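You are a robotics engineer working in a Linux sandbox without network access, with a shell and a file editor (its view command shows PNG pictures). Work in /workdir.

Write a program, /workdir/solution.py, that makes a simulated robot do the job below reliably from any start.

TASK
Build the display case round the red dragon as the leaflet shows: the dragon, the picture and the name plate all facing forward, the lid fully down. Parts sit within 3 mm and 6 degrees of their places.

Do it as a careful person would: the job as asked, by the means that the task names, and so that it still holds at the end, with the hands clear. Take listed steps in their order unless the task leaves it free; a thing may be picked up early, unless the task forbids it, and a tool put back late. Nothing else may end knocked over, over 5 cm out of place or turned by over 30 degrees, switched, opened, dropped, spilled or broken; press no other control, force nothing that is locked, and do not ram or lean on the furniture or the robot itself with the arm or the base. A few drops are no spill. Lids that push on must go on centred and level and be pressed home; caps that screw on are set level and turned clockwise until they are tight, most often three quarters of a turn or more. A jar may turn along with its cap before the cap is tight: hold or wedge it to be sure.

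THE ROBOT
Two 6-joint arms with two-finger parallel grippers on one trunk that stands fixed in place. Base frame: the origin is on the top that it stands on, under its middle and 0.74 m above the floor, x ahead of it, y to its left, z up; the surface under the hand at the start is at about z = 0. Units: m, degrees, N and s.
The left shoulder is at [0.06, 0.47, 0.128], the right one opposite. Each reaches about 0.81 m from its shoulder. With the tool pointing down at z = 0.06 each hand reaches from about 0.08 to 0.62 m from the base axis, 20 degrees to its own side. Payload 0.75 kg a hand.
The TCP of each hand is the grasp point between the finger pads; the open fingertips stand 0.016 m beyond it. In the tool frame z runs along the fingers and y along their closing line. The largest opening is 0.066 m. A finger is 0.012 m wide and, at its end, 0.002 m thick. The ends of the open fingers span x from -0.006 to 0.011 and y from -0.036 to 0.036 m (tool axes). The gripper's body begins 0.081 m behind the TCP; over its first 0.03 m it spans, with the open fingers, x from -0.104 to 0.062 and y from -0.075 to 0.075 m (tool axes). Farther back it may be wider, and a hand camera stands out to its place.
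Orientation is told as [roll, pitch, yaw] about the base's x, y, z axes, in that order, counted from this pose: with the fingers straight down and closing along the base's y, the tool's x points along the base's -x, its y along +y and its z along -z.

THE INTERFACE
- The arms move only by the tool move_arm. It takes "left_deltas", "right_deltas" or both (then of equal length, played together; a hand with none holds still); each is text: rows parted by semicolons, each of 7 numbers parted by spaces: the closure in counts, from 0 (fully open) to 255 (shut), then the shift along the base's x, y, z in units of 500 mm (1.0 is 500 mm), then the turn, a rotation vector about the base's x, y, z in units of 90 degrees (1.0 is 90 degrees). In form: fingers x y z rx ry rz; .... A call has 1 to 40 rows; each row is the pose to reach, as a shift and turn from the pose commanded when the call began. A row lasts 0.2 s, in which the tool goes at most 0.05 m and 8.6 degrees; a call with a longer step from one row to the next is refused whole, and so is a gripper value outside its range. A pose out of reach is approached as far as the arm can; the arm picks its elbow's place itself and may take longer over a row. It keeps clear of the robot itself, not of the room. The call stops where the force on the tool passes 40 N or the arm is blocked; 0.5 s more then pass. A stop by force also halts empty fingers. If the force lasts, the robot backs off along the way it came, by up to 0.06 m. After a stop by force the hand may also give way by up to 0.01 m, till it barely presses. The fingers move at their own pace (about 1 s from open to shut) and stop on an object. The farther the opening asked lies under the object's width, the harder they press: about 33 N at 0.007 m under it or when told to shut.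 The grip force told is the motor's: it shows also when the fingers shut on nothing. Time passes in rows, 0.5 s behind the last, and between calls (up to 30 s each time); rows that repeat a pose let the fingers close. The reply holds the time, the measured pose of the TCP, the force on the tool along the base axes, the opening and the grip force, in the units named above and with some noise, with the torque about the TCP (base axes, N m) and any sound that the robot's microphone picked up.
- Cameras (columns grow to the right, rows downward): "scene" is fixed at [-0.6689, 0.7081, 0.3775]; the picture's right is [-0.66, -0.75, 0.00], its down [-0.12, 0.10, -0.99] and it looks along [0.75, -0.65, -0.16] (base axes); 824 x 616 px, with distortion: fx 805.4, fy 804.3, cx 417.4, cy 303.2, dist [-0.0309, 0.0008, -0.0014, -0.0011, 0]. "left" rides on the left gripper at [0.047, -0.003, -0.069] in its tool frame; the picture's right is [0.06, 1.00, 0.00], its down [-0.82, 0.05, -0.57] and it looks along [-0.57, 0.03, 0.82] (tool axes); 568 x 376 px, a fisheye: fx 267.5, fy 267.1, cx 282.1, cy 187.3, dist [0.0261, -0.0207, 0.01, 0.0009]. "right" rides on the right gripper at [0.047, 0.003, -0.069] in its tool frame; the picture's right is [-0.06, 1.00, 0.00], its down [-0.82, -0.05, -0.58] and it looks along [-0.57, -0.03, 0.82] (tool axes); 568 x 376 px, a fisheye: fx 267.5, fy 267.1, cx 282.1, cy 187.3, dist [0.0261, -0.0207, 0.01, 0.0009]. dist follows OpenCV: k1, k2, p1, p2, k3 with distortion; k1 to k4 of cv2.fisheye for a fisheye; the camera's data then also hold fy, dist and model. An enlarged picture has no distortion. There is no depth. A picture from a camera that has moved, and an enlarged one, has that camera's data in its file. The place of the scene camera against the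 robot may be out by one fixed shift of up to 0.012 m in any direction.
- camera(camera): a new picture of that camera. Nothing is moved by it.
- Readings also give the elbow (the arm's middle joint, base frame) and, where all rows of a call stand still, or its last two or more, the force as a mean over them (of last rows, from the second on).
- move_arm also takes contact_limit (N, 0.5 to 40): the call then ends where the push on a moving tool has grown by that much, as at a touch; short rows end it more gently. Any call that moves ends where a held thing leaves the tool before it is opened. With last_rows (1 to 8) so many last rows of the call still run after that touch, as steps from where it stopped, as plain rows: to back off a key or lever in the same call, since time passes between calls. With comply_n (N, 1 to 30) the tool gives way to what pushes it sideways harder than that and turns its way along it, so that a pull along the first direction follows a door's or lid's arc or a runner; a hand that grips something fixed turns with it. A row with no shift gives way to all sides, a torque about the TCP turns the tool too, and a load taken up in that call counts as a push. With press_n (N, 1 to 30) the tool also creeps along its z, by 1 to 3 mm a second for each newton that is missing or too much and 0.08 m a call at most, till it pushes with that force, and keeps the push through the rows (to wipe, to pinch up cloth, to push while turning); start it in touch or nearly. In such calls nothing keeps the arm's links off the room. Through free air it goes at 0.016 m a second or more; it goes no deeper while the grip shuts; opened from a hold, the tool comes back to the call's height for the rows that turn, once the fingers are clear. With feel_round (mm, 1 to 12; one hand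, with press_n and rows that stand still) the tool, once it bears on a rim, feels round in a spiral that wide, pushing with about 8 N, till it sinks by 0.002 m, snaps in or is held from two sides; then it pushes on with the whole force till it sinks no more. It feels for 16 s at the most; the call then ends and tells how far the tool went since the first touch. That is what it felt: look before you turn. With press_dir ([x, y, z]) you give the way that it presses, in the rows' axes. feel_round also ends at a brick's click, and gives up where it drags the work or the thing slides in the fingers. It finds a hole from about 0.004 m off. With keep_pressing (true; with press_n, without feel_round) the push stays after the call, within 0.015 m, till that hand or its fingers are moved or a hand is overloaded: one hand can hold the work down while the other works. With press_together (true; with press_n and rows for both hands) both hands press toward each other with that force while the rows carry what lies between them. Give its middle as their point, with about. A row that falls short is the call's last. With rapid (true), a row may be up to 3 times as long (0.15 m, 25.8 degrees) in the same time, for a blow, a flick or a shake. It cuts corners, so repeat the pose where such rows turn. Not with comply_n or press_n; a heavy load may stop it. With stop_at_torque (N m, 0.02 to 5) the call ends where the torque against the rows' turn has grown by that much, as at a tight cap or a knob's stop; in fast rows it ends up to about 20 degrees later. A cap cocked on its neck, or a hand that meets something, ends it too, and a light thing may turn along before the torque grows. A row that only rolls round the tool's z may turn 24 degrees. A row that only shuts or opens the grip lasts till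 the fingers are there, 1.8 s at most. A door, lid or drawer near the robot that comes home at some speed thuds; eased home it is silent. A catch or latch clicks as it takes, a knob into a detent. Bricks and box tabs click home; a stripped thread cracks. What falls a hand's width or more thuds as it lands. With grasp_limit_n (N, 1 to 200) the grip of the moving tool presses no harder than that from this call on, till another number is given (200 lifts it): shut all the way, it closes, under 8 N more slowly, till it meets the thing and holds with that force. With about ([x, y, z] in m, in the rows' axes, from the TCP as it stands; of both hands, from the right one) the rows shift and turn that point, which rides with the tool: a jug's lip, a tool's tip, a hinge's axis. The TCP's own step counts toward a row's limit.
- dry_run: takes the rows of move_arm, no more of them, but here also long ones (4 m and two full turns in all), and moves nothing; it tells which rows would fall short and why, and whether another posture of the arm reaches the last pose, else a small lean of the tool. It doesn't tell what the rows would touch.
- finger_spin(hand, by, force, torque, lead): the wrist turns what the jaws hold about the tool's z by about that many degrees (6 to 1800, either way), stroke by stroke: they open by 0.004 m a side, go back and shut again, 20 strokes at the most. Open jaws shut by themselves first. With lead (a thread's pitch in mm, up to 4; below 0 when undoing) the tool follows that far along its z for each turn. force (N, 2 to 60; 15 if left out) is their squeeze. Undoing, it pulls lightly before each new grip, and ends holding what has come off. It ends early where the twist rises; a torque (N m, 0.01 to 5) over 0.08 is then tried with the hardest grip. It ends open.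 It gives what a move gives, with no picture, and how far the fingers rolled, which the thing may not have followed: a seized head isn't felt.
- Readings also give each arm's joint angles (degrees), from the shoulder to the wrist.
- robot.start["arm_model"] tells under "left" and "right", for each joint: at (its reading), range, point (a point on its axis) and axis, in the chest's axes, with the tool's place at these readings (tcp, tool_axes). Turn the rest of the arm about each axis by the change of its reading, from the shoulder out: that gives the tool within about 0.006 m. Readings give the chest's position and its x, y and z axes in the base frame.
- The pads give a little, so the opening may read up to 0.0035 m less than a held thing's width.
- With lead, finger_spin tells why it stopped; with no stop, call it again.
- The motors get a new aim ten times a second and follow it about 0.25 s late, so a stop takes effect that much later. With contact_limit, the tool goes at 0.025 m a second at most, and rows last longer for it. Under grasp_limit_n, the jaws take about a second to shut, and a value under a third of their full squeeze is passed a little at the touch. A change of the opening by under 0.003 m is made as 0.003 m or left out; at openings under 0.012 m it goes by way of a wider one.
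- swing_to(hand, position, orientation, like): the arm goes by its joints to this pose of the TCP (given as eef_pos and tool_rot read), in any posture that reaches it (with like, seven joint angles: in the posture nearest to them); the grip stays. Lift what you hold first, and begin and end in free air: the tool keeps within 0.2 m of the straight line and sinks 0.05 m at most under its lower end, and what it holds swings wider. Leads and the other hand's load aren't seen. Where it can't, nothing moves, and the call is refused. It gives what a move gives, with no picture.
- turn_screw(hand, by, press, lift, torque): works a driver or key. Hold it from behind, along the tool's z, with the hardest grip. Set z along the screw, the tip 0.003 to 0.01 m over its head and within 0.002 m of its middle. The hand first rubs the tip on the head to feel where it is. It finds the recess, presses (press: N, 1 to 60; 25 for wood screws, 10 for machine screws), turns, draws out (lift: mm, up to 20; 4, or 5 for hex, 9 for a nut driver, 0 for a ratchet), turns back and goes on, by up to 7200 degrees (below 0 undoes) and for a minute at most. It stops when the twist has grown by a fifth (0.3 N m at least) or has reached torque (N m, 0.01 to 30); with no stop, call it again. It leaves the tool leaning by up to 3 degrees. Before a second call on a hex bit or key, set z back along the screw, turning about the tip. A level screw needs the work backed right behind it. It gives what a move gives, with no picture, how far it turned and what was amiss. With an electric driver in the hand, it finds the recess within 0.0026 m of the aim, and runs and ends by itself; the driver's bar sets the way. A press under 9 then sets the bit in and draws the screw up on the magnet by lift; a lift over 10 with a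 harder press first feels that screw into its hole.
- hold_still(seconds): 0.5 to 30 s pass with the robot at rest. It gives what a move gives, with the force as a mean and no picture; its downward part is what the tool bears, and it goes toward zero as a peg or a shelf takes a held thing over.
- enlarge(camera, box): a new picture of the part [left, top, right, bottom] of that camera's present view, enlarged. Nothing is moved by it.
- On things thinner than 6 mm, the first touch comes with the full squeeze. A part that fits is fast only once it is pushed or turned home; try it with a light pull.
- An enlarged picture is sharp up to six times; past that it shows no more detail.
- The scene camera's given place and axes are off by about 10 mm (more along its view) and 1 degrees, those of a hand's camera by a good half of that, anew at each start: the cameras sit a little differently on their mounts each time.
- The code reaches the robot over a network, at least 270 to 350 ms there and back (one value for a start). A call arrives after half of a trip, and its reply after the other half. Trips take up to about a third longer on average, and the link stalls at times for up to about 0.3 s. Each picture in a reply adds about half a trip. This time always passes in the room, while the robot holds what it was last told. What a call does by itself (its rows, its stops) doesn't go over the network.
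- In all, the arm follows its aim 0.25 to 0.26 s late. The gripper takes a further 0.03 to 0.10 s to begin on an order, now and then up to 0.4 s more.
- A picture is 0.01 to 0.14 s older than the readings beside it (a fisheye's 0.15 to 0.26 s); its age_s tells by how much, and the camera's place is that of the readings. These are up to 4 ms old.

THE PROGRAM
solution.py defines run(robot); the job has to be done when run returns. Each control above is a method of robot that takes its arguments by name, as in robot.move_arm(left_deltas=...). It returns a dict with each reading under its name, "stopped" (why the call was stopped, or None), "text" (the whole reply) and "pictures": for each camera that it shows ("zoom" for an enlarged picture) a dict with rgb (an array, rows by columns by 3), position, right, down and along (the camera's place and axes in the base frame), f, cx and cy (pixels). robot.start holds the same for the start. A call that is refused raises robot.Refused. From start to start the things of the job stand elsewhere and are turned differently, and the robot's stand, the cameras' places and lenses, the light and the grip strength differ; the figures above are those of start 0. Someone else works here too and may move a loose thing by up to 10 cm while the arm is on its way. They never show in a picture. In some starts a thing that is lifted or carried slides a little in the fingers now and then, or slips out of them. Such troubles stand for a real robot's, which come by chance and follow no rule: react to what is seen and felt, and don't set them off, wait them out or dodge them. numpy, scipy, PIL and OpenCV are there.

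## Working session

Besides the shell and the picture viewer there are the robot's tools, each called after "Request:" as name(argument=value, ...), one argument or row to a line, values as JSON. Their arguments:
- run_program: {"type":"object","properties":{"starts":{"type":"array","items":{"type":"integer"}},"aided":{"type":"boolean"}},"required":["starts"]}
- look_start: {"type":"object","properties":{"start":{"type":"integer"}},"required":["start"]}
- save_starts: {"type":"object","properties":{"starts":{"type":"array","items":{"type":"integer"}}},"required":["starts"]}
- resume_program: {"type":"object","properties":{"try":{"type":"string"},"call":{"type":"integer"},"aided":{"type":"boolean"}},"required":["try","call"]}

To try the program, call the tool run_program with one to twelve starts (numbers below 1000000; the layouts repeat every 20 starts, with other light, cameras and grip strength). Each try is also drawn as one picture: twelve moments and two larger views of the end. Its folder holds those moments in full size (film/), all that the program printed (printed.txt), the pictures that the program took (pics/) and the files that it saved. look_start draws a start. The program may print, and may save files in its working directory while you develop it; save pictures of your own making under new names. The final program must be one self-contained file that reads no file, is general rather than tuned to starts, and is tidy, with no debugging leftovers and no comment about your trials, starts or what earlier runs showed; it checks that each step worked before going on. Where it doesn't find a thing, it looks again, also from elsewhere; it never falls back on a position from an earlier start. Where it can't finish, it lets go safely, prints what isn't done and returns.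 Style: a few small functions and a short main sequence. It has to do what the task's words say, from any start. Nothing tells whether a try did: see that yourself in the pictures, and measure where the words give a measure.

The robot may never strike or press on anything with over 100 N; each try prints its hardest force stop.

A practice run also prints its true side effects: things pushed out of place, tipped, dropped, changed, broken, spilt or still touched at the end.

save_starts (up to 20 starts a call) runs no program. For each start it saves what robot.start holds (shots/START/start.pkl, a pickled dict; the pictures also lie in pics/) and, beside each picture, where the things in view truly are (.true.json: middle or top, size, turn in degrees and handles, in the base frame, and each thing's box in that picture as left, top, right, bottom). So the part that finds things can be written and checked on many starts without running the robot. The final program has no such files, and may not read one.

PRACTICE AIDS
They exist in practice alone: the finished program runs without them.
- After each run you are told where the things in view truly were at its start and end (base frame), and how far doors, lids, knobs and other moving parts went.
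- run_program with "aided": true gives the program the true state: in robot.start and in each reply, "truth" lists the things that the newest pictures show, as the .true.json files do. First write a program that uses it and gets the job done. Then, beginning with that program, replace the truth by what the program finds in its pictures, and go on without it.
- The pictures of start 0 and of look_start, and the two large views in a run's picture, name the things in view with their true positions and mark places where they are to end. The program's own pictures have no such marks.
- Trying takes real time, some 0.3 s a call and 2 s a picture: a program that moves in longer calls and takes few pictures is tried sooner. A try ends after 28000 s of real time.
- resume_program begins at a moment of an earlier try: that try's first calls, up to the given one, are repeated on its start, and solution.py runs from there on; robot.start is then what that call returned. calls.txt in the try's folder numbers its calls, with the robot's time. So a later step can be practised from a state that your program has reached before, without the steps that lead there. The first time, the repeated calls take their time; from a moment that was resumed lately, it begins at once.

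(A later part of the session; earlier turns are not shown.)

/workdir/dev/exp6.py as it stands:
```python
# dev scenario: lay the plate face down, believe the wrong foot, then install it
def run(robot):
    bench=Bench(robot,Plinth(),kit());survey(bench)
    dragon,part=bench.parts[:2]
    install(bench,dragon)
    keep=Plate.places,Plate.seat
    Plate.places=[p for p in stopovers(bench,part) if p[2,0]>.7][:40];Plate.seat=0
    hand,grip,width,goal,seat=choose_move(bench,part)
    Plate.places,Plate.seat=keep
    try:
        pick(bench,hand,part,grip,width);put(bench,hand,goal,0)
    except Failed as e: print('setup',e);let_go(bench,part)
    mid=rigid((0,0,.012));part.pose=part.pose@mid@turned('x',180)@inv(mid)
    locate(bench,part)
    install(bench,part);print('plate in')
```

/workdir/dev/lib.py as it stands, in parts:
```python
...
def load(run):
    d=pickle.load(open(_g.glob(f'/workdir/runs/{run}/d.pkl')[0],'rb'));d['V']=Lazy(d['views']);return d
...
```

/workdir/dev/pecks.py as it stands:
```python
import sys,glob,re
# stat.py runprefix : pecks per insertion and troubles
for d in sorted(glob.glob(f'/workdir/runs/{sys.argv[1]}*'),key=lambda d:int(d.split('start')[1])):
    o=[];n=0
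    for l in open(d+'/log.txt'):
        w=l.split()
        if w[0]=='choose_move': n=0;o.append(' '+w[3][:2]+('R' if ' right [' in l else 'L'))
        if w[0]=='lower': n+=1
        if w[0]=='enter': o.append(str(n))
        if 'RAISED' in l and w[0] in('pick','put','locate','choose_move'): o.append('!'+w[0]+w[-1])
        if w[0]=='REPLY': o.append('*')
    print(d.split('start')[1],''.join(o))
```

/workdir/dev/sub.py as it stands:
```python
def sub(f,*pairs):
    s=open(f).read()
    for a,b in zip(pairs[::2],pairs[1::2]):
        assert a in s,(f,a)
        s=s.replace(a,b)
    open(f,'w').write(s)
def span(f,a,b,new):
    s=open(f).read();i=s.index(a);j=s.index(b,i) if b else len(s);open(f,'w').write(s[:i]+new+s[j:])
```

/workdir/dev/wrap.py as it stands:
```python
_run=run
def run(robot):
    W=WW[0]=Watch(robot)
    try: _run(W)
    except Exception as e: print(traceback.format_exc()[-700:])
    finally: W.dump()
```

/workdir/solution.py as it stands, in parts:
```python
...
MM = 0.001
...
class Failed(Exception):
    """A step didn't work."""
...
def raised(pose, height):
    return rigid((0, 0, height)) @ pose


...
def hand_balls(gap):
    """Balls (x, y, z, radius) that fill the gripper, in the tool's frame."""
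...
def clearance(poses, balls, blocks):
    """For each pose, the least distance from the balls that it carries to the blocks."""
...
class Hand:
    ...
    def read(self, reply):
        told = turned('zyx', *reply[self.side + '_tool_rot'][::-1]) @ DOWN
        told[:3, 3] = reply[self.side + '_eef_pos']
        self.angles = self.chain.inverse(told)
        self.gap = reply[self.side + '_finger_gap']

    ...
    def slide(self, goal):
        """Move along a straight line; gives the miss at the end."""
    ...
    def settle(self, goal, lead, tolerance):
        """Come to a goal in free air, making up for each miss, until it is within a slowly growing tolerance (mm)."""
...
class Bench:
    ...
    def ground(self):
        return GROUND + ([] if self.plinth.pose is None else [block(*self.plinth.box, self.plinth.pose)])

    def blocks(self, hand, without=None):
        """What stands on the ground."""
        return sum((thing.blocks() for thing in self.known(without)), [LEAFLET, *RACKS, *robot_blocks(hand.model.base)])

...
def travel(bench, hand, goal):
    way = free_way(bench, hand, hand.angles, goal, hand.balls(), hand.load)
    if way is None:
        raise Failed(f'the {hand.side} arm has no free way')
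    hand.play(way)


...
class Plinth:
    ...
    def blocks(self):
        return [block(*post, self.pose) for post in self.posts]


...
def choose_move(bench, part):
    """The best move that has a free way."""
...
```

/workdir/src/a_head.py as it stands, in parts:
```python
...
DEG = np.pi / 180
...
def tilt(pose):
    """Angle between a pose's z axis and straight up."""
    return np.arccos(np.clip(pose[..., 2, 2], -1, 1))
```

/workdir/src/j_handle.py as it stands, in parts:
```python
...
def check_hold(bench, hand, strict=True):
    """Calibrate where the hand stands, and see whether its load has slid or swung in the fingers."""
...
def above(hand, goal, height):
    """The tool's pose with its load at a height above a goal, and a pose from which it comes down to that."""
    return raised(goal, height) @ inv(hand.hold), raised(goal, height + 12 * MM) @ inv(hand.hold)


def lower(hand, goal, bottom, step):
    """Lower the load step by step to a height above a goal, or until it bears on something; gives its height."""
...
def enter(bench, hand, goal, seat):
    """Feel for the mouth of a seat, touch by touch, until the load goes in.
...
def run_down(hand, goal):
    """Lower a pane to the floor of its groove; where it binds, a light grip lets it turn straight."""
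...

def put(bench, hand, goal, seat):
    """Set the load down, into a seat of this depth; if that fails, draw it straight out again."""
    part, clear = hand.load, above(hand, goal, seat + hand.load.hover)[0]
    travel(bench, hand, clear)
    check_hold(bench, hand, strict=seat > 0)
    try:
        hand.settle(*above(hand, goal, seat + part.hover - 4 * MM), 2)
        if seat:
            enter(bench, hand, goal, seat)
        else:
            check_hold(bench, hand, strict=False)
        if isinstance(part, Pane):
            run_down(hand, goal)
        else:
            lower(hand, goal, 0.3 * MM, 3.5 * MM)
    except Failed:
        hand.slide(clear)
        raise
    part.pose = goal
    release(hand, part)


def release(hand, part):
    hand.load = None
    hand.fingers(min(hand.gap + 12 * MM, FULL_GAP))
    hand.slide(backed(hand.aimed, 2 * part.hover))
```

Request:
run_program(
  starts=[105,14,4,13,7],
  aided=true,
)

```text
start 105: the program ran to its end; ended at 412 s after 209 calls; force stops 0; side effects: none; picture: runs/041_start105/film.png
truly, at the start (base frame, m): dragon figurine middle [0.29, -0.32, 0.014], turned 174.0 degrees; name plate middle [0.206, -0.162, 0.02], turned -90.0 degrees; backdrop panel middle [0.379, 0.23, 0.058], turned -90.0 degrees; acrylic pane middle [0.319, 0.23, 0.058], turned -90.0 degrees; acrylic pane middle [0.259, 0.23, 0.058], turned -90.0 degrees; acrylic pane middle [0.199, 0.23, 0.058], turned -90.0 degrees; case lid middle [0.345, -0.14, 0.025], turned -90.0 degrees; case plinth middle [0.286, 0.045, 0.073], turned -90.0 degrees; work board middle [0.29, 0.045, 0.016], turned -90.0 degrees; display case leaflet middle [0.55, 0.045, 0.133], turned -90.0 degrees
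truly, at the end (base frame, m): dragon figurine middle [0.3, 0.045, 0.075], turned -90.0 degrees; name plate middle [0.224, 0.045, 0.043], turned -90.0 degrees; backdrop panel middle [0.379, 0.23, 0.058], turned -90.0 degrees; acrylic pane middle [0.319, 0.23, 0.058], turned -90.0 degrees; acrylic pane middle [0.259, 0.23, 0.058], turned -90.0 degrees; acrylic pane middle [0.199, 0.23, 0.058], turned -90.0 degrees; case lid middle [0.345, -0.14, 0.025], turned -90.0 degrees; case plinth middle [0.286, 0.045, 0.073], turned -90.0 degrees; work board middle [0.29, 0.045, 0.016], turned -90.0 degrees; display case leaflet middle [0.55, 0.045, 0.133], turned -90.0 degrees
plate in

start 14: the program ran to its end; ended at 283 s after 172 calls; force stops 0; side effects: none; picture: runs/041_start14/film.png
truly, at the start (base frame, m): dragon figurine middle [0.328, -0.284, 0.049], turned -107.0 degrees; name plate middle [0.134, -0.223, 0.02], turned -150.0 degrees; backdrop panel middle [0.329, 0.18, 0.058], turned -90.0 degrees; acrylic pane middle [0.269, 0.18, 0.058], turned -90.0 degrees; acrylic pane middle [0.209, 0.18, 0.058], turned -90.0 degrees; acrylic pane middle [0.149, 0.18, 0.058], turned -90.0 degrees; case lid middle [0.271, -0.165, 0.025], turned 88.0 degrees; display case leaflet middle [0.505, 0.043, 0.133], turned -89.0 degrees; case plinth middle [0.236, -0.005, 0.073], turned -90.0 degrees; work board middle [0.24, -0.005, 0.016], turned -90.0 degrees
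truly, at the end (base frame, m): dragon figurine middle [0.25, -0.005, 0.075], turned -90.0 degrees; name plate middle [0.174, -0.005, 0.043], turned -90.0 degrees; backdrop panel middle [0.329, 0.18, 0.058], turned -90.0 degrees; acrylic pane middle [0.269, 0.18, 0.058], turned -90.0 degrees; acrylic pane middle [0.209, 0.18, 0.058], turned -90.0 degrees; acrylic pane middle [0.149, 0.18, 0.058], turned -90.0 degrees; case lid middle [0.271, -0.165, 0.025], turned 88.0 degrees; case plinth middle [0.236, -0.005, 0.073], turned -90.0 degrees; work board middle [0.24, -0.005, 0.016], turned -90.0 degrees; display case leaflet middle [0.505, 0.043, 0.133], turned -89.0 degrees
plate in

start 4: the program ran to its end; ended at 677 s after 372 calls; force stops 0; side effects: none; picture: runs/041_start4/film.png
truly, at the start (base frame, m): dragon figurine middle [0.208, -0.172, 0.049], turned 117.0 degrees; name plate middle [0.258, -0.205, 0.02], turned -81.0 degrees; backdrop panel middle [0.429, 0.13, 0.058], turned -90.0 degrees; acrylic pane middle [0.369, 0.13, 0.058], turned -90.0 degrees; acrylic pane middle [0.309, 0.13, 0.058], turned -90.0 degrees; acrylic pane middle [0.249, 0.13, 0.058], turned -90.0 degrees; case lid middle [0.381, -0.267, 0.025], turned -171.0 degrees; case plinth middle [0.336, -0.055, 0.073], turned -90.0 degrees; work board middle [0.34, -0.055, 0.016], turned -90.0 degrees; display case leaflet middle [0.6, -0.058, 0.133], turned -90.0 degrees
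truly, at the end (base frame, m): dragon figurine middle [0.351, -0.055, 0.075], turned -90.0 degrees; name plate middle [0.274, -0.055, 0.043], turned -90.0 degrees; backdrop panel middle [0.431, 0.13, 0.058], turned -90.0 degrees; acrylic pane middle [0.371, 0.13, 0.058], turned -90.0 degrees; acrylic pane middle [0.311, 0.13, 0.058], turned -90.0 degrees; acrylic pane middle [0.251, 0.13, 0.058], turned -90.0 degrees; case lid middle [0.381, -0.267, 0.025], turned -171.0 degrees; case plinth middle [0.336, -0.055, 0.073], turned -90.0 degrees; work board middle [0.34, -0.055, 0.016], turned -90.0 degrees; display case leaflet middle [0.6, -0.058, 0.133], turned -90.0 degrees
Trying again: the right arm was stopped: stopped in row 4 (right hand): the held thing left the tool; the commanded pose is now the measured one.
plate in

start 13: the program ran to its end; ended at 635 s after 369 calls; force stops 1, the hardest at 40 N; side effects: none; picture: runs/041_start13/film.png
truly, at the start (base frame, m): dragon figurine middle [0.119, -0.12, 0.049], turned 177.0 degrees; name plate middle [0.319, -0.27, 0.02], turned -156.0 degrees; backdrop panel middle [0.329, 0.18, 0.058], turned -90.0 degrees; acrylic pane middle [0.269, 0.18, 0.058], turned -90.0 degrees; acrylic pane middle [0.209, 0.18, 0.058], turned -90.0 degrees; acrylic pane middle [0.149, 0.18, 0.058], turned -90.0 degrees; case lid middle [0.311, -0.155, 0.025], turned -179.0 degrees; case plinth middle [0.236, -0.005, 0.073], turned -90.0 degrees; display case leaflet middle [0.501, 0.038, 0.133], turned -91.0 degrees; work board middle [0.24, -0.005, 0.016], turned -90.0 degrees
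truly, at the end (base frame, m): dragon figurine middle [0.252, -0.006, 0.075], turned -90.0 degrees; name plate middle [0.174, -0.005, 0.043], turned -90.0 degrees; backdrop panel middle [0.331, 0.18, 0.058], turned -90.0 degrees; acrylic pane middle [0.271, 0.18, 0.058], turned -90.0 degrees; acrylic pane middle [0.211, 0.18, 0.058], turned -90.0 degrees; acrylic pane middle [0.151, 0.18, 0.058], turned -90.0 degrees; case lid middle [0.311, -0.155, 0.025], turned -179.0 degrees; case plinth middle [0.236, -0.005, 0.073], turned -90.0 degrees; work board middle [0.24, -0.005, 0.016], turned -90.0 degrees; display case leaflet middle [0.501, 0.038, 0.133], turned -91.0 degrees
Trying again: the right arm was stopped: stopped in row 1 (right hand): the force on the tool passed its limit at 40 N (the readings are from after the stop); the commanded pose is now the measured one.
plate in

start 7: the program ran to its end; ended at 515 s after 300 calls; force stops 0; side effects: none; picture: runs/041_start7/film.png
truly, at the start (base frame, m): dragon figurine middle [0.167, -0.288, 0.049], turned -11.0 degrees; name plate middle [0.218, -0.201, 0.02], turned -174.0 degrees; backdrop panel middle [0.379, 0.08, 0.058], turned -90.0 degrees; acrylic pane middle [0.319, 0.08, 0.058], turned -90.0 degrees; acrylic pane middle [0.259, 0.08, 0.058], turned -90.0 degrees; acrylic pane middle [0.199, 0.08, 0.058], turned -90.0 degrees; case lid middle [0.366, -0.327, 0.025], turned -168.0 degrees; case plinth middle [0.286, -0.105, 0.073], turned -90.0 degrees; work board middle [0.29, -0.105, 0.016], turned -90.0 degrees; display case leaflet middle [0.556, -0.116, 0.133], turned -91.0 degrees
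truly, at the end (base frame, m): dragon figurine middle [0.301, -0.105, 0.075], turned -90.0 degrees; name plate middle [0.224, -0.104, 0.043], turned -90.0 degrees; backdrop panel middle [0.379, 0.08, 0.058], turned -90.0 degrees; acrylic pane middle [0.319, 0.08, 0.058], turned -90.0 degrees; acrylic pane middle [0.259, 0.08, 0.058], turned -90.0 degrees; acrylic pane middle [0.199, 0.08, 0.058], turned -90.0 degrees; case lid middle [0.366, -0.327, 0.025], turned -168.0 degrees; case plinth middle [0.286, -0.105, 0.073], turned -90.0 degrees; work board middle [0.29, -0.105, 0.016], turned -90.0 degrees; display case leaflet middle [0.556, -0.116, 0.133], turned -91.0 degrees
plate in
```

```bash
cd /workdir && cat src/*.py > solution.py; R=$(ls runs | tail -1 | cut -c1-3); echo $R; python3 dev/pecks.py $R; for r in runs/${R}_*; do echo $r; sh dev/lg $(basename $r) | grep "name plate\|RAISED" | grep -v inspect | cut -c1-130; done
```

```text
041
4  drR2 naR naR naR!put65 naR naR naR naR1
7  drR2 naR naR naR naR naR3
13  drR2 naR naR naR naR!put81 naR naR1
14  drR1 naR naR1
105  drR2 naR naR1
runs/041_start105
 locate c40 v24 name plate [-84 -207 8 -0 -0 -0.4]
 choose_move c126 v45 name plate right [0 0 13.5 0 -0 180 ] 0.056 [-115 -140 8 0 0 180] 0
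 locate c161 v55 name plate [-114.5 -139.8 8 0 0 179.8]
 choose_move c161 v55 name plate right [0.3 0 10.6 0 -20 0 ] 0.056 [-65.9 0.3 31 0 -0 0 ] 0.007
 locate c205 v65 name plate [-65.1 -0 31.3 -0 -1.4 -0 ]
runs/041_start13
 locate c44 v26 name plate [79.1 -264.9 8 -0 -0 -65.7]
 choose_move c111 v41 name plate right [-0.8 0 10.9 0 50 0 ] 0.056 [-104.9 -200 11.5 5.6 -90 24.4] 0
 locate c147 v51 name plate [-122.3 -208.9 11.4 38.6 -89.6 171.6]
 choose_move c147 v51 name plate right [-1 0 11.3 0 80 0 ] 0.056 [0 -260 11.5 0 -90 0 ] 0.0
 locate c184 v61 name plate [2 -258.7 12.9 -177 -83.3 176.3]
 choose_move c188 v63 name plate right [-0.8 0 10.9 0 50 0 ] 0.056 [-105 -220 8 0 0 150] 0.0
 locate c230 v73 name plate [-105.9 -220.3 30.9 180 -0.7 150.4]
 choose_move c234 v75 name plate right [-0.8 0 12.1 180 -50 0 ] 0.056 [-105 -200 11.5 -60 -90 0 ] 0.0
 lower RAISED Failed('the right arm was stopped: stopped in row 1 (right hand): the force on the tool passed its limit at 40 N (th
 put RAISED Failed('the right arm was stopped: stopped in row 1 (right hand): the force on the tool passed its limit at 40 N (the 
 locate c276 v88 name plate [-91.6 -226.9 10 2.9 -86.3 -23.2]
 choose_move c280 v90 name plate right [-0.8 0 10.9 0 50 0 ] 0.056 [50 -260 8 0 0 -60] 0.0
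 locate c321 v100 name plate [51 -260.1 8 -0 0 -60.3]
 choose_move c325 v102 name plate right [0.3 0 10.6 0 -20 0 ] 0.056 [-65.6 -0.4 31 0 0 -0.1] 0.007
 locate c365 v112 name plate [-68 0.1 30.8 -0 4.4 0.2]
runs/041_start14
 locate c40 v24 name plate [-105.9 -217.9 8.7 0.2 0.2 -60 ]
 choose_move c90 v40 name plate right [0 0 13.5 0 -0 180 ] 0.056 [-115 -160 8 0 0 -150] 0
 locate c126 v50 name plate [-114.4 -160.8 8 -0 -0 -149.8]
 choose_move c126 v50 name plate right [0.3 0 10.6 0 -20 0 ] 0.056 [-66 0 31 -0 -0 0] 0.007
 locate c168 v60 name plate [-64.9 -0.3 30.9 -0.1 -2.8 0.1]
runs/041_start4
 locate c37 v22 name plate [-82 -149.9 8 0 -0 9 ]
 choose_move c96 v39 name plate right [-0.5 0 10.6 0 30 0 ] 0.056 [-104.8 80.1 11.5 175.2 -90 -145.2] 0
 locate c129 v49 name plate [-127.1 69.1 11.2 -3.3 -89.4 -145.8]
 choose_move c129 v49 name plate right [-1 0 11.5 -0 90 0 ] 0.056 [-105 -140 11.5 120 -90 0 ] 0.0
 locate c165 v59 name plate [-104.8 -140.4 11.6 1.9 -86.1 118.3]
 choose_move c169 v61 name plate right [-0.8 0 10.9 0 50 0 ] 0.056 [-105 -180 8 0 0 120] 0.0
 travel RAISED Failed('the right arm was stopped: stopped in row 4 (right hand): the held thing left the tool; the commanded pose 
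 put RAISED Failed('the right arm was stopped: stopped in row 4 (right hand): the held thing left the tool; the commanded pose is 
 H RAISED Failed('the name plate is not in the fingers') call 185 v 65
 locate c194 v69 name plate [-108 -139.3 11.7 179.2 -83.7 -60 ]
 choose_move c198 v71 name plate right [-0.8 0 10.9 0 50 0 ] 0.056 [-115 -160 8 0 0 180] 0.0
 locate c237 v81 name plate [-116.9 -159.9 30.9 -179.6 0.3 179.9]
 choose_move c241 v83 name plate right [-0.8 0 12.1 180 -50 0 ] 0.056 [-105 -200 11.5 -60 -90 0 ] 0.0
 locate c275 v93 name plate [-102.6 -199.3 12.1 176.8 -88.4 122.9]
 choose_move c279 v95 name plate right [-0.8 0 10.9 0 50 0 ] 0.056 [-115 -140 8 0 0 180] 0.0
 locate c323 v105 name plate [-114.9 -140 8 0 0 -179.7]
 choose_move c327 v107 name plate right [0.3 0 10.6 0 -20 0 ] 0.056 [-65.8 0 31 -0 0 0.2] 0.007
 locate c368 v117 name plate [-65.8 0.3 30.8 0 -0.9 0 ]
runs/041_start7
 locate c40 v24 name plate [-71.9 -95.9 8 0 0 -83.9]
 choose_move c95 v41 name plate right [-0.5 0 10.6 0 30 0 ] 0.056 [-115.2 -119.7 11.5 4 -90 -4.2] 0
 locate c129 v51 name plate [-139.6 -116.2 11.7 178.9 -86.6 1.2]
 choose_move c129 v51 name plate right [-1 0 11.3 0 80 0 ] 0.056 [-105 -140 11.5 120 -90 0 ] 0.0
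 locate c162 v61 name plate [-104 -140.3 11.3 -0 -86.3 119.8]
 choose_move c166 v63 name plate right [-0.8 0 10.9 0 50 0 ] 0.056 [-105 -180 8 0 0 120] 0.0
 locate c203 v73 name plate [-103.9 -179.2 30.3 -179.9 -0.6 120.1]
 choose_move c207 v75 name plate right [0.8 0 12.1 180 -50 180 ] 0.056 [-105 -120 11.5 30 90 0 ] 0.0
 locate c241 v85 name plate [-106 -117.8 10.5 -12.5 87.1 -42.2]
 choose_move c245 v87 name plate right [0.8 -0 13.9 -0 50 180 ] 0.056 [-66.1 0 31 0 -0 0.1] 0.007
 locate c296 v99 name plate [-65.5 0.5 31.1 0.2 -1.6 -0.1]
```

```bash
cd /workdir; sh dev/lg 029_start11 | sed -n '/choose_move c140/,/locate c175/p' | cut -c1-170; sh dev/lg 041_start13 | sed -n '/choose_move c234/,/locate c276/p' | cut -c1-170; cat dev/show.py dev/tr.py
```

```text
 choose_move c140 v49 name plate right [-0.8 0 10.9 0 50 0 ] 0.056 [-115 -160 8 0 0 -150] 0.0
 travel c141 v49 [-1 3 1]
 L c142 v50 loc1 j0.7 m0.67 [-138.3 -220 11.3 2.1 -87.9 178.3] 
 settle 0.3,0.6,1.2 -0.4,-0.5,-0.4
 L c147 v51 loc1 j0.5 m0.66 [-138.3 -220 11.4 0.2 -88.3 -179.8] 
 settle 0.0,0.2,-0.5 -0.7,-2.0,0.7
 L c152 v52 loc1 j0.3 m0.66 [-138.3 -220 11.5 -1.3 -88.8 -178.3] 
 H c155 v53 loc1 j0.5 m0.93 at [-139.7 -218.8 33.2 -9.7 -89.2 -170.1] tip [1.2 0 11 ] gap 55.1 
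 pick c155 v53
 travel c156 v53 [-2 -0 -2]
 H c157 v54 loc1 j0.5 m0.92 at [-115.3 -159.3 25.1 -0.5 15.9 -150.3] tip [-1.5 -0.1 15.3] gap 55.1 
 settle -0.3,0.3,-0.4
 H c160 v55 loc1 j0.6 m0.91 at [-116 -159.6 26.1 -0.7 -0.4 -150.2] tip [-1.4 -0.3 16.2] gap 55.1 
 lower c166 v55 -0.6,1.2,0.2@8.1 -0.3,0.2,0.1@4.8 -0.8,1.1,0.1@1.3 -0.7,0.9,0.3@-2.5
 put c168 v55
 inspect c175 v59 name plate True [-115 -160 20] m0.67 [-92.9 -145.1 10.7 1.9 -88 28.4] 
 locate c175 v59 name plate [-113.6 -157.2 11.5 -178.1 -88 28.4]
 choose_move c234 v75 name plate right [-0.8 0 12.1 180 -50 0 ] 0.056 [-105 -200 11.5 -60 -90 0 ] 0.0
 travel c235 v75 [0 -2 -0]
 L c236 v76 loc1 j0.9 m0.75 [-106 -220.2 30.8 -180 -0.7 150.4] 
 settle -0.7,-0.7,-0.7
 L c239 v77 loc1 j0.5 m0.74 [-105.9 -220.2 30.8 -179.9 -0.7 150.4] 
 settle -0.7,0.1,0.1
 L c242 v78 loc1 j0.6 m0.73 [-105.9 -220.3 30.9 -180 -0.7 150.4] 
 H c245 v79 loc1 j0.4 m0.92 at [-110.2 -216.6 49.2 -179.9 16.5 150.4] tip [-3.3 0 8.7] gap 55.1 
 pick c245 v79
 travel c246 v79 [-1 -1 0]
 H c247 v80 loc1 j0.7 m0.90 at [-108.7 -196.4 28.2 -179.4 -77.3 119.7] tip [4.6 0.1 2.7] gap 55.1 
 settle 0.6,1.0,-1.0
 H c250 v81 loc0 j0.6 m0.93 at [-104 -198.9 30.6 0.5 -88.6 -60.2] tip [4.5 0.1 2.9] gap 55.1 
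 lower RAISED Failed('the right arm was stopped: stopped in row 1 (right hand): the force on the tool passed its limit at 40 N (the readings are from after the stop); the
 put RAISED Failed('the right arm was stopped: stopped in row 1 (right hand): the force on the tool passed its limit at 40 N (the readings are from after the stop); the c
 H c256 v82 loc1 j0.1 m0.93 at [-106.2 -194.6 27.9 179.4 -79 120.4] tip [4.6 0.1 2.8] gap 55.1 
 travel c257 v82 [-2 -1 -1]
 H c258 v83 loc1 j1.0 m0.93 at [-107.2 -220.9 54.1 179.6 -0.8 150.4] tip [4.6 -0.1 3.9] gap 55.1 
 settle -0.5,-1.0,-0.8
 H c261 v84 loc1 j1.2 m0.94 at [-106.7 -221 49.1 -179.9 -0.6 150.1] tip [4.6 -0.2 3.9] gap 55.1 
 lower c267 v84 -1.2,0.6,0.2@9.3 -0.9,0.3,0.2@6.0 -1.0,0.5,0.2@2.4 -1.1,0.3,0.3@-0.7
 put c269 v84
 inspect c276 v88 name plate True [-106 -220 19] m0.60 [-91.6 -226.9 10 -2.9 86.3 156.8] 
 locate c276 v88 name plate [-91.6 -226.9 10 2.9 -86.3 -23.2]
exec(open('/workdir/dev/lib.py').read())
# show.py run cols scale idx...
V=load(sys.argv[1])['V'];ims=[];K={p.name:p for p in kit()+[Plinth()]};Pane.shape=Shape([("dark",cuboid(*np.transpose(Pane.box)))],1)
for k in sys.argv[4:]:
    if 'start' in k: V=load(k)['V'];continue
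    v=V[int(k)];im=(255*(v.rgb/255.)**.75).astype(np.uint8)
    if 'ppose' in v.i:
        for x,y in v.project(K[v.i['part']].shape.edges(v,v.i['ppose'],True,v.hiders+([] if v.i["part"]=="plinth" else [(Plinth.shape,np.eye(4))]))[0]).round().astype(int): im[y:y+2,x:x+2]=(0,255,0)
    if v.i['side']=='scene': im=np.ascontiguousarray(im[24:592,128:696])
    cv2.putText(im,f"{k} {v.i.get('tag')}",(5,20),0,.7,(255,0,255),2);ims.append(im)
save(ims,int(sys.argv[2]),scale=float(sys.argv[3]))
exec(open('/workdir/dev/lib.py').read())
# tr.py run name idx.. : truth minus estimate
d=load(sys.argv[1]);cen={'drag':(.72,-.9,40.5),'name':(0,0,12),'lid':(0,0,16.5)}
for k in map(int,sys.argv[3:]):
    i=d['views'][k];c=carry(i['ppose'],np.array([cen.get(i['part'][:4],(0,0,49.5))])*MM)[0]
    T=[t for t in i['truth'] if sys.argv[2] in t['name']]
    if not T: continue
    t=min(T,key=lambda t:norm(t['centre']-d['B']-c))
    print(k,((t['centre']-d['B']-c)/MM).round(1),'tilt',t['tilt'],round(tilt(i['ppose'])/DEG,1),t['foot_top_z'],end=' | ')
print()
```

```bash
cd /workdir && python3 - <<'E'
exec(open('dev/sub.py').read())
span('src/j_handle.py','def put(bench, hand, goal, seat):','def release(','''def set_down(bench, hand, goal):
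    """Lower the load until it just touches; pressing on it would tip it over."""
    check_hold(bench, hand, strict=False)
    height = lower(hand, goal, 4 * MM, 3.5 * MM)
    hand.slide(raised(hand.aimed, -min(height, 4 * MM)))


def insert(bench, hand, goal, seat):
    enter(bench, hand, goal, seat)
    if isinstance(hand.load, Pane):
        run_down(hand, goal)
    else:
        lower(hand, goal, 0.3 * MM, 3.5 * MM)


def put(bench, hand, goal, seat):
    """Set the load down, into a seat of this depth; if that fails, draw it straight out again."""
    part, clear = hand.load, above(hand, goal, seat + hand.load.hover)[0]
    travel(bench, hand, clear)
    check_hold(bench, hand, strict=seat > 0)
    if clearance(goal @ inv(hand.hold), hand_balls(hand.gap), bench.ground() + bench.blocks(hand, part)) < -3 * MM:
        raise Failed(f'the {part.name} has swung too far in the fingers')
    try:
        hand.settle(*above(hand, goal, seat + part.hover - 4 * MM), 2)
        if seat:
            insert(bench, hand, goal, seat)
        else:
            set_down(bench, hand, goal)
    except Failed:
        hand.slide(clear)
        raise
    part.pose = goal
    release(hand, part)


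''')
sub('dev/exp6.py',"    hand,grip,width,goal,seat=choose_move(bench,part)\n","    _s=stopovers;globals()['stopovers']=lambda *a:[]\n    hand,grip,width,goal,seat=choose_move(bench,part);globals()['stopovers']=_s\n","[:40]","[:90]")
E
cat src/*.py dev/watch.py dev/hooks.py dev/exp6.py dev/wrap.py > solution.py
```

```text
(no output)
```

Request:
run_program(
  starts=[105,14,4,13,12,3],
  aided=true,
)

```text
start 105: the program ran to its end; ended at 448 s after 250 calls; force stops 0; side effects: none; picture: runs/042_start105/film.png
truly, at the start (base frame, m): dragon figurine middle [0.29, -0.32, 0.014], turned 174.0 degrees; name plate middle [0.206, -0.162, 0.02], turned -90.0 degrees; backdrop panel middle [0.379, 0.23, 0.058], turned -90.0 degrees; acrylic pane middle [0.319, 0.23, 0.058], turned -90.0 degrees; acrylic pane middle [0.259, 0.23, 0.058], turned -90.0 degrees; acrylic pane middle [0.199, 0.23, 0.058], turned -90.0 degrees; case lid middle [0.345, -0.14, 0.025], turned -90.0 degrees; case plinth middle [0.286, 0.045, 0.073], turned -90.0 degrees; work board middle [0.29, 0.045, 0.016], turned -90.0 degrees; display case leaflet middle [0.55, 0.045, 0.133], turned -90.0 degrees
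truly, at the end (base frame, m): dragon figurine middle [0.301, 0.045, 0.075], turned -90.0 degrees; name plate middle [0.224, 0.046, 0.043], turned -90.0 degrees; backdrop panel middle [0.379, 0.23, 0.058], turned -90.0 degrees; acrylic pane middle [0.319, 0.23, 0.058], turned -90.0 degrees; acrylic pane middle [0.259, 0.23, 0.058], turned -90.0 degrees; acrylic pane middle [0.199, 0.23, 0.058], turned -90.0 degrees; case lid middle [0.345, -0.14, 0.025], turned -90.0 degrees; case plinth middle [0.286, 0.045, 0.073], turned -90.0 degrees; work board middle [0.29, 0.045, 0.016], turned -90.0 degrees; display case leaflet middle [0.55, 0.045, 0.133], turned -90.0 degrees
setup the right arm was stopped: stopped in row 4 (right hand): the held thing left the tool; the commanded pose is now the measured one
plate in

start 14: the program ran to its end; ended at 283 s after 170 calls; force stops 0; side effects: none; picture: runs/042_start14/film.png
truly, at the start (base frame, m): dragon figurine middle [0.328, -0.284, 0.049], turned -107.0 degrees; name plate middle [0.134, -0.223, 0.02], turned -150.0 degrees; backdrop panel middle [0.329, 0.18, 0.058], turned -90.0 degrees; acrylic pane middle [0.269, 0.18, 0.058], turned -90.0 degrees; acrylic pane middle [0.209, 0.18, 0.058], turned -90.0 degrees; acrylic pane middle [0.149, 0.18, 0.058], turned -90.0 degrees; case lid middle [0.271, -0.165, 0.025], turned 88.0 degrees; display case leaflet middle [0.505, 0.043, 0.133], turned -89.0 degrees; case plinth middle [0.236, -0.005, 0.073], turned -90.0 degrees; work board middle [0.24, -0.005, 0.016], turned -90.0 degrees
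truly, at the end (base frame, m): dragon figurine middle [0.251, -0.005, 0.075], turned -90.0 degrees; name plate middle [0.174, -0.005, 0.043], turned -90.0 degrees; backdrop panel middle [0.329, 0.18, 0.058], turned -90.0 degrees; acrylic pane middle [0.269, 0.18, 0.058], turned -90.0 degrees; acrylic pane middle [0.209, 0.18, 0.058], turned -90.0 degrees; acrylic pane middle [0.149, 0.18, 0.058], turned -90.0 degrees; case lid middle [0.271, -0.165, 0.025], turned 88.0 degrees; case plinth middle [0.236, -0.005, 0.073], turned -90.0 degrees; work board middle [0.24, -0.005, 0.016], turned -90.0 degrees; display case leaflet middle [0.505, 0.043, 0.133], turned -89.0 degrees
setup the name plate has swung too far in the fingers
plate in

start 4: the program ran to its end; ended at 641 s after 357 calls; force stops 0; side effects: none; picture: runs/042_start4/film.png
truly, at the start (base frame, m): dragon figurine middle [0.208, -0.172, 0.049], turned 117.0 degrees; name plate middle [0.258, -0.205, 0.02], turned -81.0 degrees; backdrop panel middle [0.429, 0.13, 0.058], turned -90.0 degrees; acrylic pane middle [0.369, 0.13, 0.058], turned -90.0 degrees; acrylic pane middle [0.309, 0.13, 0.058], turned -90.0 degrees; acrylic pane middle [0.249, 0.13, 0.058], turned -90.0 degrees; case lid middle [0.381, -0.267, 0.025], turned -171.0 degrees; case plinth middle [0.336, -0.055, 0.073], turned -90.0 degrees; work board middle [0.34, -0.055, 0.016], turned -90.0 degrees; display case leaflet middle [0.6, -0.058, 0.133], turned -90.0 degrees
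truly, at the end (base frame, m): dragon figurine middle [0.351, -0.055, 0.075], turned -90.0 degrees; name plate middle [0.274, -0.054, 0.043], turned -90.0 degrees; backdrop panel middle [0.431, 0.13, 0.058], turned -90.0 degrees; acrylic pane middle [0.371, 0.13, 0.058], turned -90.0 degrees; acrylic pane middle [0.311, 0.13, 0.058], turned -90.0 degrees; acrylic pane middle [0.251, 0.13, 0.058], turned -90.0 degrees; case lid middle [0.381, -0.267, 0.025], turned -172.0 degrees; case plinth middle [0.336, -0.055, 0.073], turned -90.0 degrees; work board middle [0.34, -0.055, 0.016], turned -90.0 degrees; display case leaflet middle [0.6, -0.058, 0.133], turned -90.0 degrees
Trying again: the right arm was stopped: stopped in row 1 (right hand): the held thing left the tool; the commanded pose is now the measured one.
plate in

start 13: the program ran to its end; ended at 949 s after 509 calls; force stops 0; side effects: none; picture: runs/042_start13/film.png
truly, at the start (base frame, m): dragon figurine middle [0.119, -0.12, 0.049], turned 177.0 degrees; name plate middle [0.319, -0.27, 0.02], turned -156.0 degrees; backdrop panel middle [0.329, 0.18, 0.058], turned -90.0 degrees; acrylic pane middle [0.269, 0.18, 0.058], turned -90.0 degrees; acrylic pane middle [0.209, 0.18, 0.058], turned -90.0 degrees; acrylic pane middle [0.149, 0.18, 0.058], turned -90.0 degrees; case lid middle [0.311, -0.155, 0.025], turned -179.0 degrees; case plinth middle [0.236, -0.005, 0.073], turned -90.0 degrees; display case leaflet middle [0.501, 0.038, 0.133], turned -91.0 degrees; work board middle [0.24, -0.005, 0.016], turned -90.0 degrees
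truly, at the end (base frame, m): dragon figurine middle [0.252, -0.006, 0.075], turned -90.0 degrees; name plate middle [0.174, -0.005, 0.043], turned -90.0 degrees; backdrop panel middle [0.33, 0.18, 0.058], turned -90.0 degrees; acrylic pane middle [0.27, 0.18, 0.058], turned -90.0 degrees; acrylic pane middle [0.21, 0.18, 0.058], turned -90.0 degrees; acrylic pane middle [0.15, 0.18, 0.058], turned -90.0 degrees; case lid middle [0.311, -0.155, 0.025], turned -179.0 degrees; case plinth middle [0.236, -0.005, 0.073], turned -90.0 degrees; work board middle [0.24, -0.005, 0.016], turned -90.0 degrees; display case leaflet middle [0.501, 0.038, 0.133], turned -91.0 degrees
Trying again: the right arm was stopped: stopped in row 6 (right hand): the held thing left the tool; the commanded pose is now the measured one.
Trying again: the name plate has swung too far in the fingers.
plate in

start 12: the program ran to its end; ended at 206 s after 121 calls; force stops 0; side effects: none; picture: runs/042_start12/film.png
truly, at the start (base frame, m): dragon figurine middle [0.154, -0.16, 0.049], turned 48.0 degrees; name plate middle [0.242, -0.152, 0.02], turned -56.0 degrees; backdrop panel middle [0.379, 0.23, 0.058], turned -90.0 degrees; acrylic pane middle [0.319, 0.23, 0.058], turned -90.0 degrees; acrylic pane middle [0.259, 0.23, 0.058], turned -90.0 degrees; acrylic pane middle [0.199, 0.23, 0.058], turned -90.0 degrees; case lid middle [0.342, -0.18, 0.025], turned 97.0 degrees; case plinth middle [0.286, 0.045, 0.073], turned -90.0 degrees; work board middle [0.29, 0.045, 0.016], turned -90.0 degrees; display case leaflet middle [0.554, 0.092, 0.133], turned -90.0 degrees
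truly, at the end (base frame, m): dragon figurine middle [0.3, 0.043, 0.075], turned -91.0 degrees; name plate middle [0.242, -0.152, 0.02], turned -56.0 degrees; backdrop panel middle [0.379, 0.23, 0.058], turned -90.0 degrees; acrylic pane middle [0.319, 0.23, 0.058], turned -90.0 degrees; acrylic pane middle [0.259, 0.23, 0.058], turned -90.0 degrees; acrylic pane middle [0.199, 0.23, 0.058], turned -90.0 degrees; case lid middle [0.342, -0.18, 0.025], turned 97.0 degrees; case plinth middle [0.286, 0.045, 0.073], turned -90.0 degrees; work board middle [0.29, 0.045, 0.016], turned -90.0 degrees; display case leaflet middle [0.554, 0.092, 0.133], turned -90.0 degrees
Traceback (most recent call last):
  File "solution.py", line 1516, in run
    try: _run(W)
         ~~~~^^^
  File "solution.py", line 1505, in run
    hand,grip,width,goal,seat=choose_move(bench,part);globals()['stopovers']=_s
                              ~~~~~~~~~~~^^^^^^^^^^^^
  File "solution.py", line 1462, in g
    try: r=f(*a,**k)
           ~^^^^^^^^
  File "solution.py", line 1195, in choose_move
    raise Failed(f'no hand can move the {part.name} from where it is')
<run_path>.Failed: no hand can move the name plate from where it is

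start 3: the program ran to its end; ended at 643 s after 359 calls; force stops 0; side effects: none; picture: runs/042_start3/film.png
truly, at the start (base frame, m): dragon figurine middle [0.203, -0.027, 0.049], turned 2.0 degrees; name plate middle [0.254, -0.161, 0.02], turned -117.0 degrees; backdrop panel middle [0.429, 0.18, 0.058], turned -90.0 degrees; acrylic pane middle [0.369, 0.18, 0.058], turned -90.0 degrees; acrylic pane middle [0.309, 0.18, 0.058], turned -90.0 degrees; acrylic pane middle [0.249, 0.18, 0.058], turned -90.0 degrees; case lid middle [0.395, -0.19, 0.025], turned -90.0 degrees; case plinth middle [0.336, -0.005, 0.073], turned -90.0 degrees; work board middle [0.34, -0.005, 0.016], turned -90.0 degrees; display case leaflet middle [0.6, -0.005, 0.133], turned -90.0 degrees
truly, at the end (base frame, m): dragon figurine middle [0.351, -0.006, 0.075], turned -91.0 degrees; name plate middle [0.274, -0.004, 0.043], turned -90.0 degrees; backdrop panel middle [0.431, 0.18, 0.058], turned -90.0 degrees; acrylic pane middle [0.371, 0.18, 0.058], turned -90.0 degrees; acrylic pane middle [0.311, 0.18, 0.058], turned -90.0 degrees; acrylic pane middle [0.251, 0.18, 0.058], turned -90.0 degrees; case lid middle [0.395, -0.19, 0.025], turned -90.0 degrees; case plinth middle [0.336, -0.005, 0.073], turned -90.0 degrees; display case leaflet middle [0.6, -0.005, 0.133], turned -90.0 degrees; work board middle [0.34, -0.005, 0.016], turned -90.0 degrees
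plate in
```

```bash
cd /workdir && cat src/*.py > solution.py; R=$(ls runs | tail -1 | cut -c1-3); echo $R; python3 dev/pecks.py $R; for r in runs/${R}_*; do echo $r; sh dev/lg $(basename $r) | grep "name plate\|RAISED" | grep -v inspect | sed 's/name plate//; s/choose_move/C/' | cut -c1-100; done
```

```text
042
3  drR2 naR naR naR naR naR naR1
4  drR1 naR naR!put54 naR naR naR naR naR1
12  drR5 haL!choose_move42
13  drR2 naR naR naR!put73 naR naR naR naR!put120 naR naR naR1
14  drR1 naR!put45 naR1
105  drR3 naR!pick49!put50 naR4
runs/042_start105
 locate c40 v24  [-84 -206.9 8 0 -0 -0.4]
 C c131 v46  right [-0.5 0 13.6 0 30 0 ] 0.056 [-49.9 -119.7 11.5 172.7 -90 -172.7] 0
 pick RAISED Failed('the right arm was stopped: stopped in row 4 (right hand): the held thing left t
 H RAISED Failed('the  is not in the fingers') call 146 v 50
 put RAISED Failed('the  is not in the fingers') call 146 v 50
 locate c155 v54  [-82.9 -210.8 8 -0 -0 -2.3]
 C c155 v54  right [0.3 0 13.6 0 -20 0 ] 0.056 [-66 0.3 31 0 -0 0 ] 0.007
 locate c245 v67  [-65.1 0.4 31.2 0.1 -1.2 0 ]
runs/042_start12
 locate c37 v22  [-47.8 -196.8 8 0 0 34 ]
 C RAISED Failed('no hand can move the  from where it is') call 121 v 42
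runs/042_start13
 locate c40 v24  [79 -264.9 8 -0 0 -65.7]
 C c114 v47  right [-0.8 0 10.9 0 50 0 ] 0.056 [0.1 -200 11.5 175.6 -90 -175.6] 0
 locate c147 v57  [-23.7 -199.1 11.6 179.7 -87.3 -0.1]
 C c147 v57  right [-1 0 11.3 0 80 0 ] 0.056 [-115 -120 11.5 0 -90 0 ] 0.0
 locate c178 v67  [-114.1 -120.3 11.6 -12.1 -89.5 11.8]
 C c182 v69  right [-0.8 0 10.9 0 50 0 ] 0.056 [0 -260 8 0 0 -90] 0.0
 travel RAISED Failed('the right arm was stopped: stopped in row 6 (right hand): the held thing left
 put RAISED Failed('the right arm was stopped: stopped in row 6 (right hand): the held thing left th
 H RAISED Failed('the  is not in the fingers') call 202 v 73
 locate c211 v77  [-109.2 -127.5 11.5 -141.3 -89.8 136.2]
 C c215 v79  right [-0.8 0 10.9 0 50 0 ] 0.056 [-115 -140 8 0 0 -150] 0.0
 locate c253 v89  [-111.6 -139.2 11.7 177.4 -86.5 32.6]
 C c257 v91  right [-0.9 0 11.2 0 70 0 ] 0.056 [-105 -100 11.5 30 -90 0 ] 0.0
 locate c294 v101  [-108.2 -100.5 10.4 1.8 -82.3 28.3]
 C c298 v103  right [-0.8 0 10.9 0 50 0 ] 0.056 [-115 -200 8 0 0 -150] 0.0
 locate c334 v113  [-113.9 -202.1 31.1 -179.9 0.5 -149.9]
 C c338 v115  right [-0.8 0 12.1 180 -50 0 ] 0.056 [-115 -120 11.5 120 -90 0 ] 0.0
 put RAISED Failed('the  has swung too far in the fingers') call 352 v 120
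 locate c374 v127  [-112.2 -203.7 31 -179.9 0.8 -150.6]
 C c378 v129  right [-0.8 0 12.1 180 -50 0 ] 0.056 [-50 -220 11.5 180 -90 0 ] 0.0
 locate c414 v139  [-50.1 -218.8 11.2 15.1 -89.3 165.2]
 C c418 v141  right [-0.8 0 10.9 0 50 0 ] 0.056 [-115 -140 8 0 0 -150] 0.0
 locate c460 v151  [-114.5 -140.9 8.5 0.2 -0.2 -149.9]
 C c464 v153  right [0.3 0 10.6 0 -20 0 ] 0.056 [-66 0 31 -0 0 -0] 0.007
 locate c505 v163  [-67.7 0 31.3 0.1 3.2 -0 ]
runs/042_start14
 locate c40 v24  [-106 -217.9 8 0 0 -59.8]
 C c88 v40  right [-0.5 0 13.6 0 30 0 ] 0.056 [50.2 -260 11.5 -85.5 -90 175.6] 0
 put RAISED Failed('the  has swung too far in the fingers') call 104 v 45
 locate c126 v52  [-107 -220.5 8 0 0 -59.6]
 C c126 v52  right [0.3 0 13.6 0 -20 0 ] 0.056 [-66 -0 31 -0 -0 0] 0.007
 locate c166 v62  [-67 -0.1 30.6 0.1 1.9 0 ]
runs/042_start3
 locate c40 v24  [-86.1 -155.7 8 -0 -0 -26.7]
 C c110 v47  right [-0.5 0 10.6 0 30 0 ] 0.056 [-0.1 -260 11.5 -5.5 -90 95.4] 0
 locate c146 v57  [-0.2 -282.9 11.6 175.9 -88.1 93.4]
 C c146 v57  right [-0.9 0 11.2 0 70 0 ] 0.056 [-115 40 11.5 0 -90 0 ] 0.0
 locate c181 v67  [-115.5 38.5 11.5 -5.3 -86.2 5.1]
 C c185 v69  right [-0.8 0 10.9 0 50 0 ] 0.056 [-105 -140 8 0 0 -150] 0.0
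 locate c224 v79  [-105.4 -140.9 30.7 180 -0.3 -150.1]
 C c228 v81  right [-0.8 0 12.1 180 -50 0 ] 0.056 [-105 -180 11.5 -30 -90 0 ] 0.0
 locate c261 v91  [-104.7 -179.9 10.5 3.4 -88 -33.3]
 C c265 v93  right [-0.8 0 10.9 0 50 0 ] 0.056 [-115 -200 8 0 0 -150] 0.0
 locate c310 v103  [-112.9 -201.6 8 0 0 -150.5]
 C c314 v105  right [0.3 0 10.6 0 -20 0 ] 0.056 [-65.9 0.1 31 -0 0 0 ] 0.007
 locate c355 v115  [-65.3 0.6 30.8 0.1 -1.9 0.1]
runs/042_start4
 locate c40 v24  [-82 -150 8 0 -0 9]
 C c90 v40  right [-0.5 0 10.6 0 30 0 ] 0.056 [-104.8 60.2 11.5 179.6 -90 -149.7] 0
 locate c123 v50  [-127.2 49 11.1 1.7 -88.8 -151.2]
 C c123 v50  right [-1 0 11.5 -0 90 0 ] 0.056 [-105 -100 11.5 90 -90 0 ] 0.0
 travel RAISED Failed('the right arm was stopped: stopped in row 1 (right hand): the held thing left
 put RAISED Failed('the right arm was stopped: stopped in row 1 (right hand): the held thing left th
 H RAISED Failed('the  is not in the fingers') call 138 v 54
 locate c147 v58  [-128.2 46.9 11.5 155.6 -88.1 54.8]
 C c151 v60  right [-1 0 11.5 -0 90 0 ] 0.056 [-115 -120 11.5 120 -90 0 ] 0.0
 locate c188 v70  [-114.6 -121.6 11.7 2.2 -86.3 117.5]
 C c192 v72  right [-0.8 0 10.9 0 50 0 ] 0.056 [-115 -140 8 0 0 150] 0.0
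 locate c229 v82  [-115.8 -138.9 30.7 -179.8 -0.8 149.9]
 C c233 v84  right [-0.8 0 12.1 180 -50 0 ] 0.056 [-105 -160 11.5 150 -90 0 ] 0.0
 locate c267 v94  [-106.6 -158.7 11.6 -178.8 -89.6 -31 ]
 C c271 v96  right [-0.8 0 10.9 0 50 0 ] 0.056 [-105 -140 8 0 0 120] 0.0
 locate c313 v106  [-105.5 -139.7 8 -0 0 119.8]
 C c317 v108  right [0.3 0 10.6 0 -20 0 ] 0.056 [-65.8 -0.2 31 -0 0 0.3] 0.007
 locate c353 v118  [-65.2 0.4 31 -0.1 -2.2 0.2]
```

```bash
cd /workdir; sh dev/lg 042_start13 | sed -n '/choose_move c215/,/locate c253/p' | cut -c1-170; python3 dev/tr.py 042_start13 plate 83 84 85; python3 - <<'E'
exec(open('/workdir/dev/lib.py').read())
d=load('042_start13')
for k in (85,86,87): print(k,d['views'][k]['tag'],[t for t in d['views'][k]['truth'] if 'plate' in t['name']], (d['views'][k]['tool'][:3,3]/MM).round(), round(180-tilt(d['views'][k]['tool'])/DEG))
d=load('029_start11')
for k in (55,56): print(k,d['views'][k]['tag'],[t for t in d['views'][k]['truth'] if 'plate' in t['name']], (d['views'][k]['tool'][:3,3]/MM).round(), round(180-tilt(d['views'][k]['tool'])/DEG))
E
rm -f /tmp/a.png; python3 dev/show.py 042_start13 3 .7 83 85 029_start11 55
```

```text
 choose_move c215 v79 name plate right [-0.8 0 10.9 0 50 0 ] 0.056 [-115 -140 8 0 0 -150] 0.0
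 travel c216 v79 [-1 -1 -1]
 L c217 v80 loc1 j0.8 m0.71 [-109.2 -127.6 11.6 -2 -89.1 -3 ] 
 settle -0.2,-0.2,-0.9
 L c220 v81 loc1 j0.2 m0.71 [-109.2 -127.6 11.6 -0.2 -89.2 -4.9] 
 settle -0.1,0.3,-1.2 1.4,-1.0,-2.0 2.4,-1.3,-3.7
 L c227 v82 loc1 j0.4 m0.71 [-109.2 -127.6 11.5 2.1 -89.4 -7.2] 
 H c230 v83 loc1 j0.2 m0.91 at [-105 -129.4 29 -11.8 -88.5 6.6] tip [1 -0 11.7] gap 55.1 
 pick c230 v83
 travel c232 v83 [2 -3 -4]
 H c233 v84 loc1 j0.9 m0.91 at [-112.2 -142 24.1 -0.2 16.7 -149.3] tip [-1.8 0.1 14.9] gap 55.1 
 settle 3.6,-2.9,-5.7 1.1,-0.4,-0.4
 H c238 v85 loc1 j0.4 m0.92 at [-114.5 -140.2 27.3 -0.2 0.1 -150.1] tip [-1.8 0.1 14.7] gap 55.1 
 lower c243 v85 0.3,-1.3,-0.2@12.1 0.2,-0.6,-0.0@8.4 0.0,-0.2,-0.1@6.0 0.0,-0.4,-0.1@2.2
 put c246 v85
 inspect c253 v89 name plate True [-115 -140 20] m0.77 [-111.6 -139.2 11.7 -177.4 86.5 -147.4] 
 locate c253 v89 name plate [-111.6 -139.2 11.7 177.4 -86.5 32.6]
83 [-1.   0.3 -0.3] tilt 91 88.6 [0.026, 0.033] | 84 [2.2 0.8 4.4] tilt 179 16.7 [0.028, 0.053] | 85 [2.5 1.2 3.7] tilt 163 0.2 [0.03, 0.056] | 
85 check_hold [{'name': 'name plate', 'centre': [0.128, -0.144, 0.043], 'size': [0.056, 0.007, 0.024], 'yaw': -60.0, 'tilt': 163, 'foot_top_z': [0.03, 0.056]}] [-122. -145.   53.] 33
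86 inspect [{'name': 'name plate', 'centre': [0.139, -0.138, 0.012], 'size': [0.056, 0.007, 0.024], 'yaw': -60.0, 'tilt': 90, 'foot_top_z': [0.008, 0.015]}] [-177. -142.  129.] 22
87 inspect [{'name': 'name plate', 'centre': [0.139, -0.138, 0.012], 'size': [0.056, 0.007, 0.024], 'yaw': -60.0, 'tilt': 90, 'foot_top_z': [0.008, 0.015]}] [ -58. -129.  137.] 22
55 check_hold [{'name': 'name plate', 'centre': [0.127, -0.163, 0.044], 'size': [0.056, 0.007, 0.024], 'yaw': -60.0, 'tilt': 163, 'foot_top_z': [0.032, 0.057]}] [-125. -164.   53.] 35
56 inspect [{'name': 'name plate', 'centre': [0.137, -0.156, 0.012], 'size': [0.056, 0.007, 0.024], 'yaw': -60.0, 'tilt': 90, 'foot_top_z': [0.008, 0.015]}] [-194. -195.  127.] 22
```

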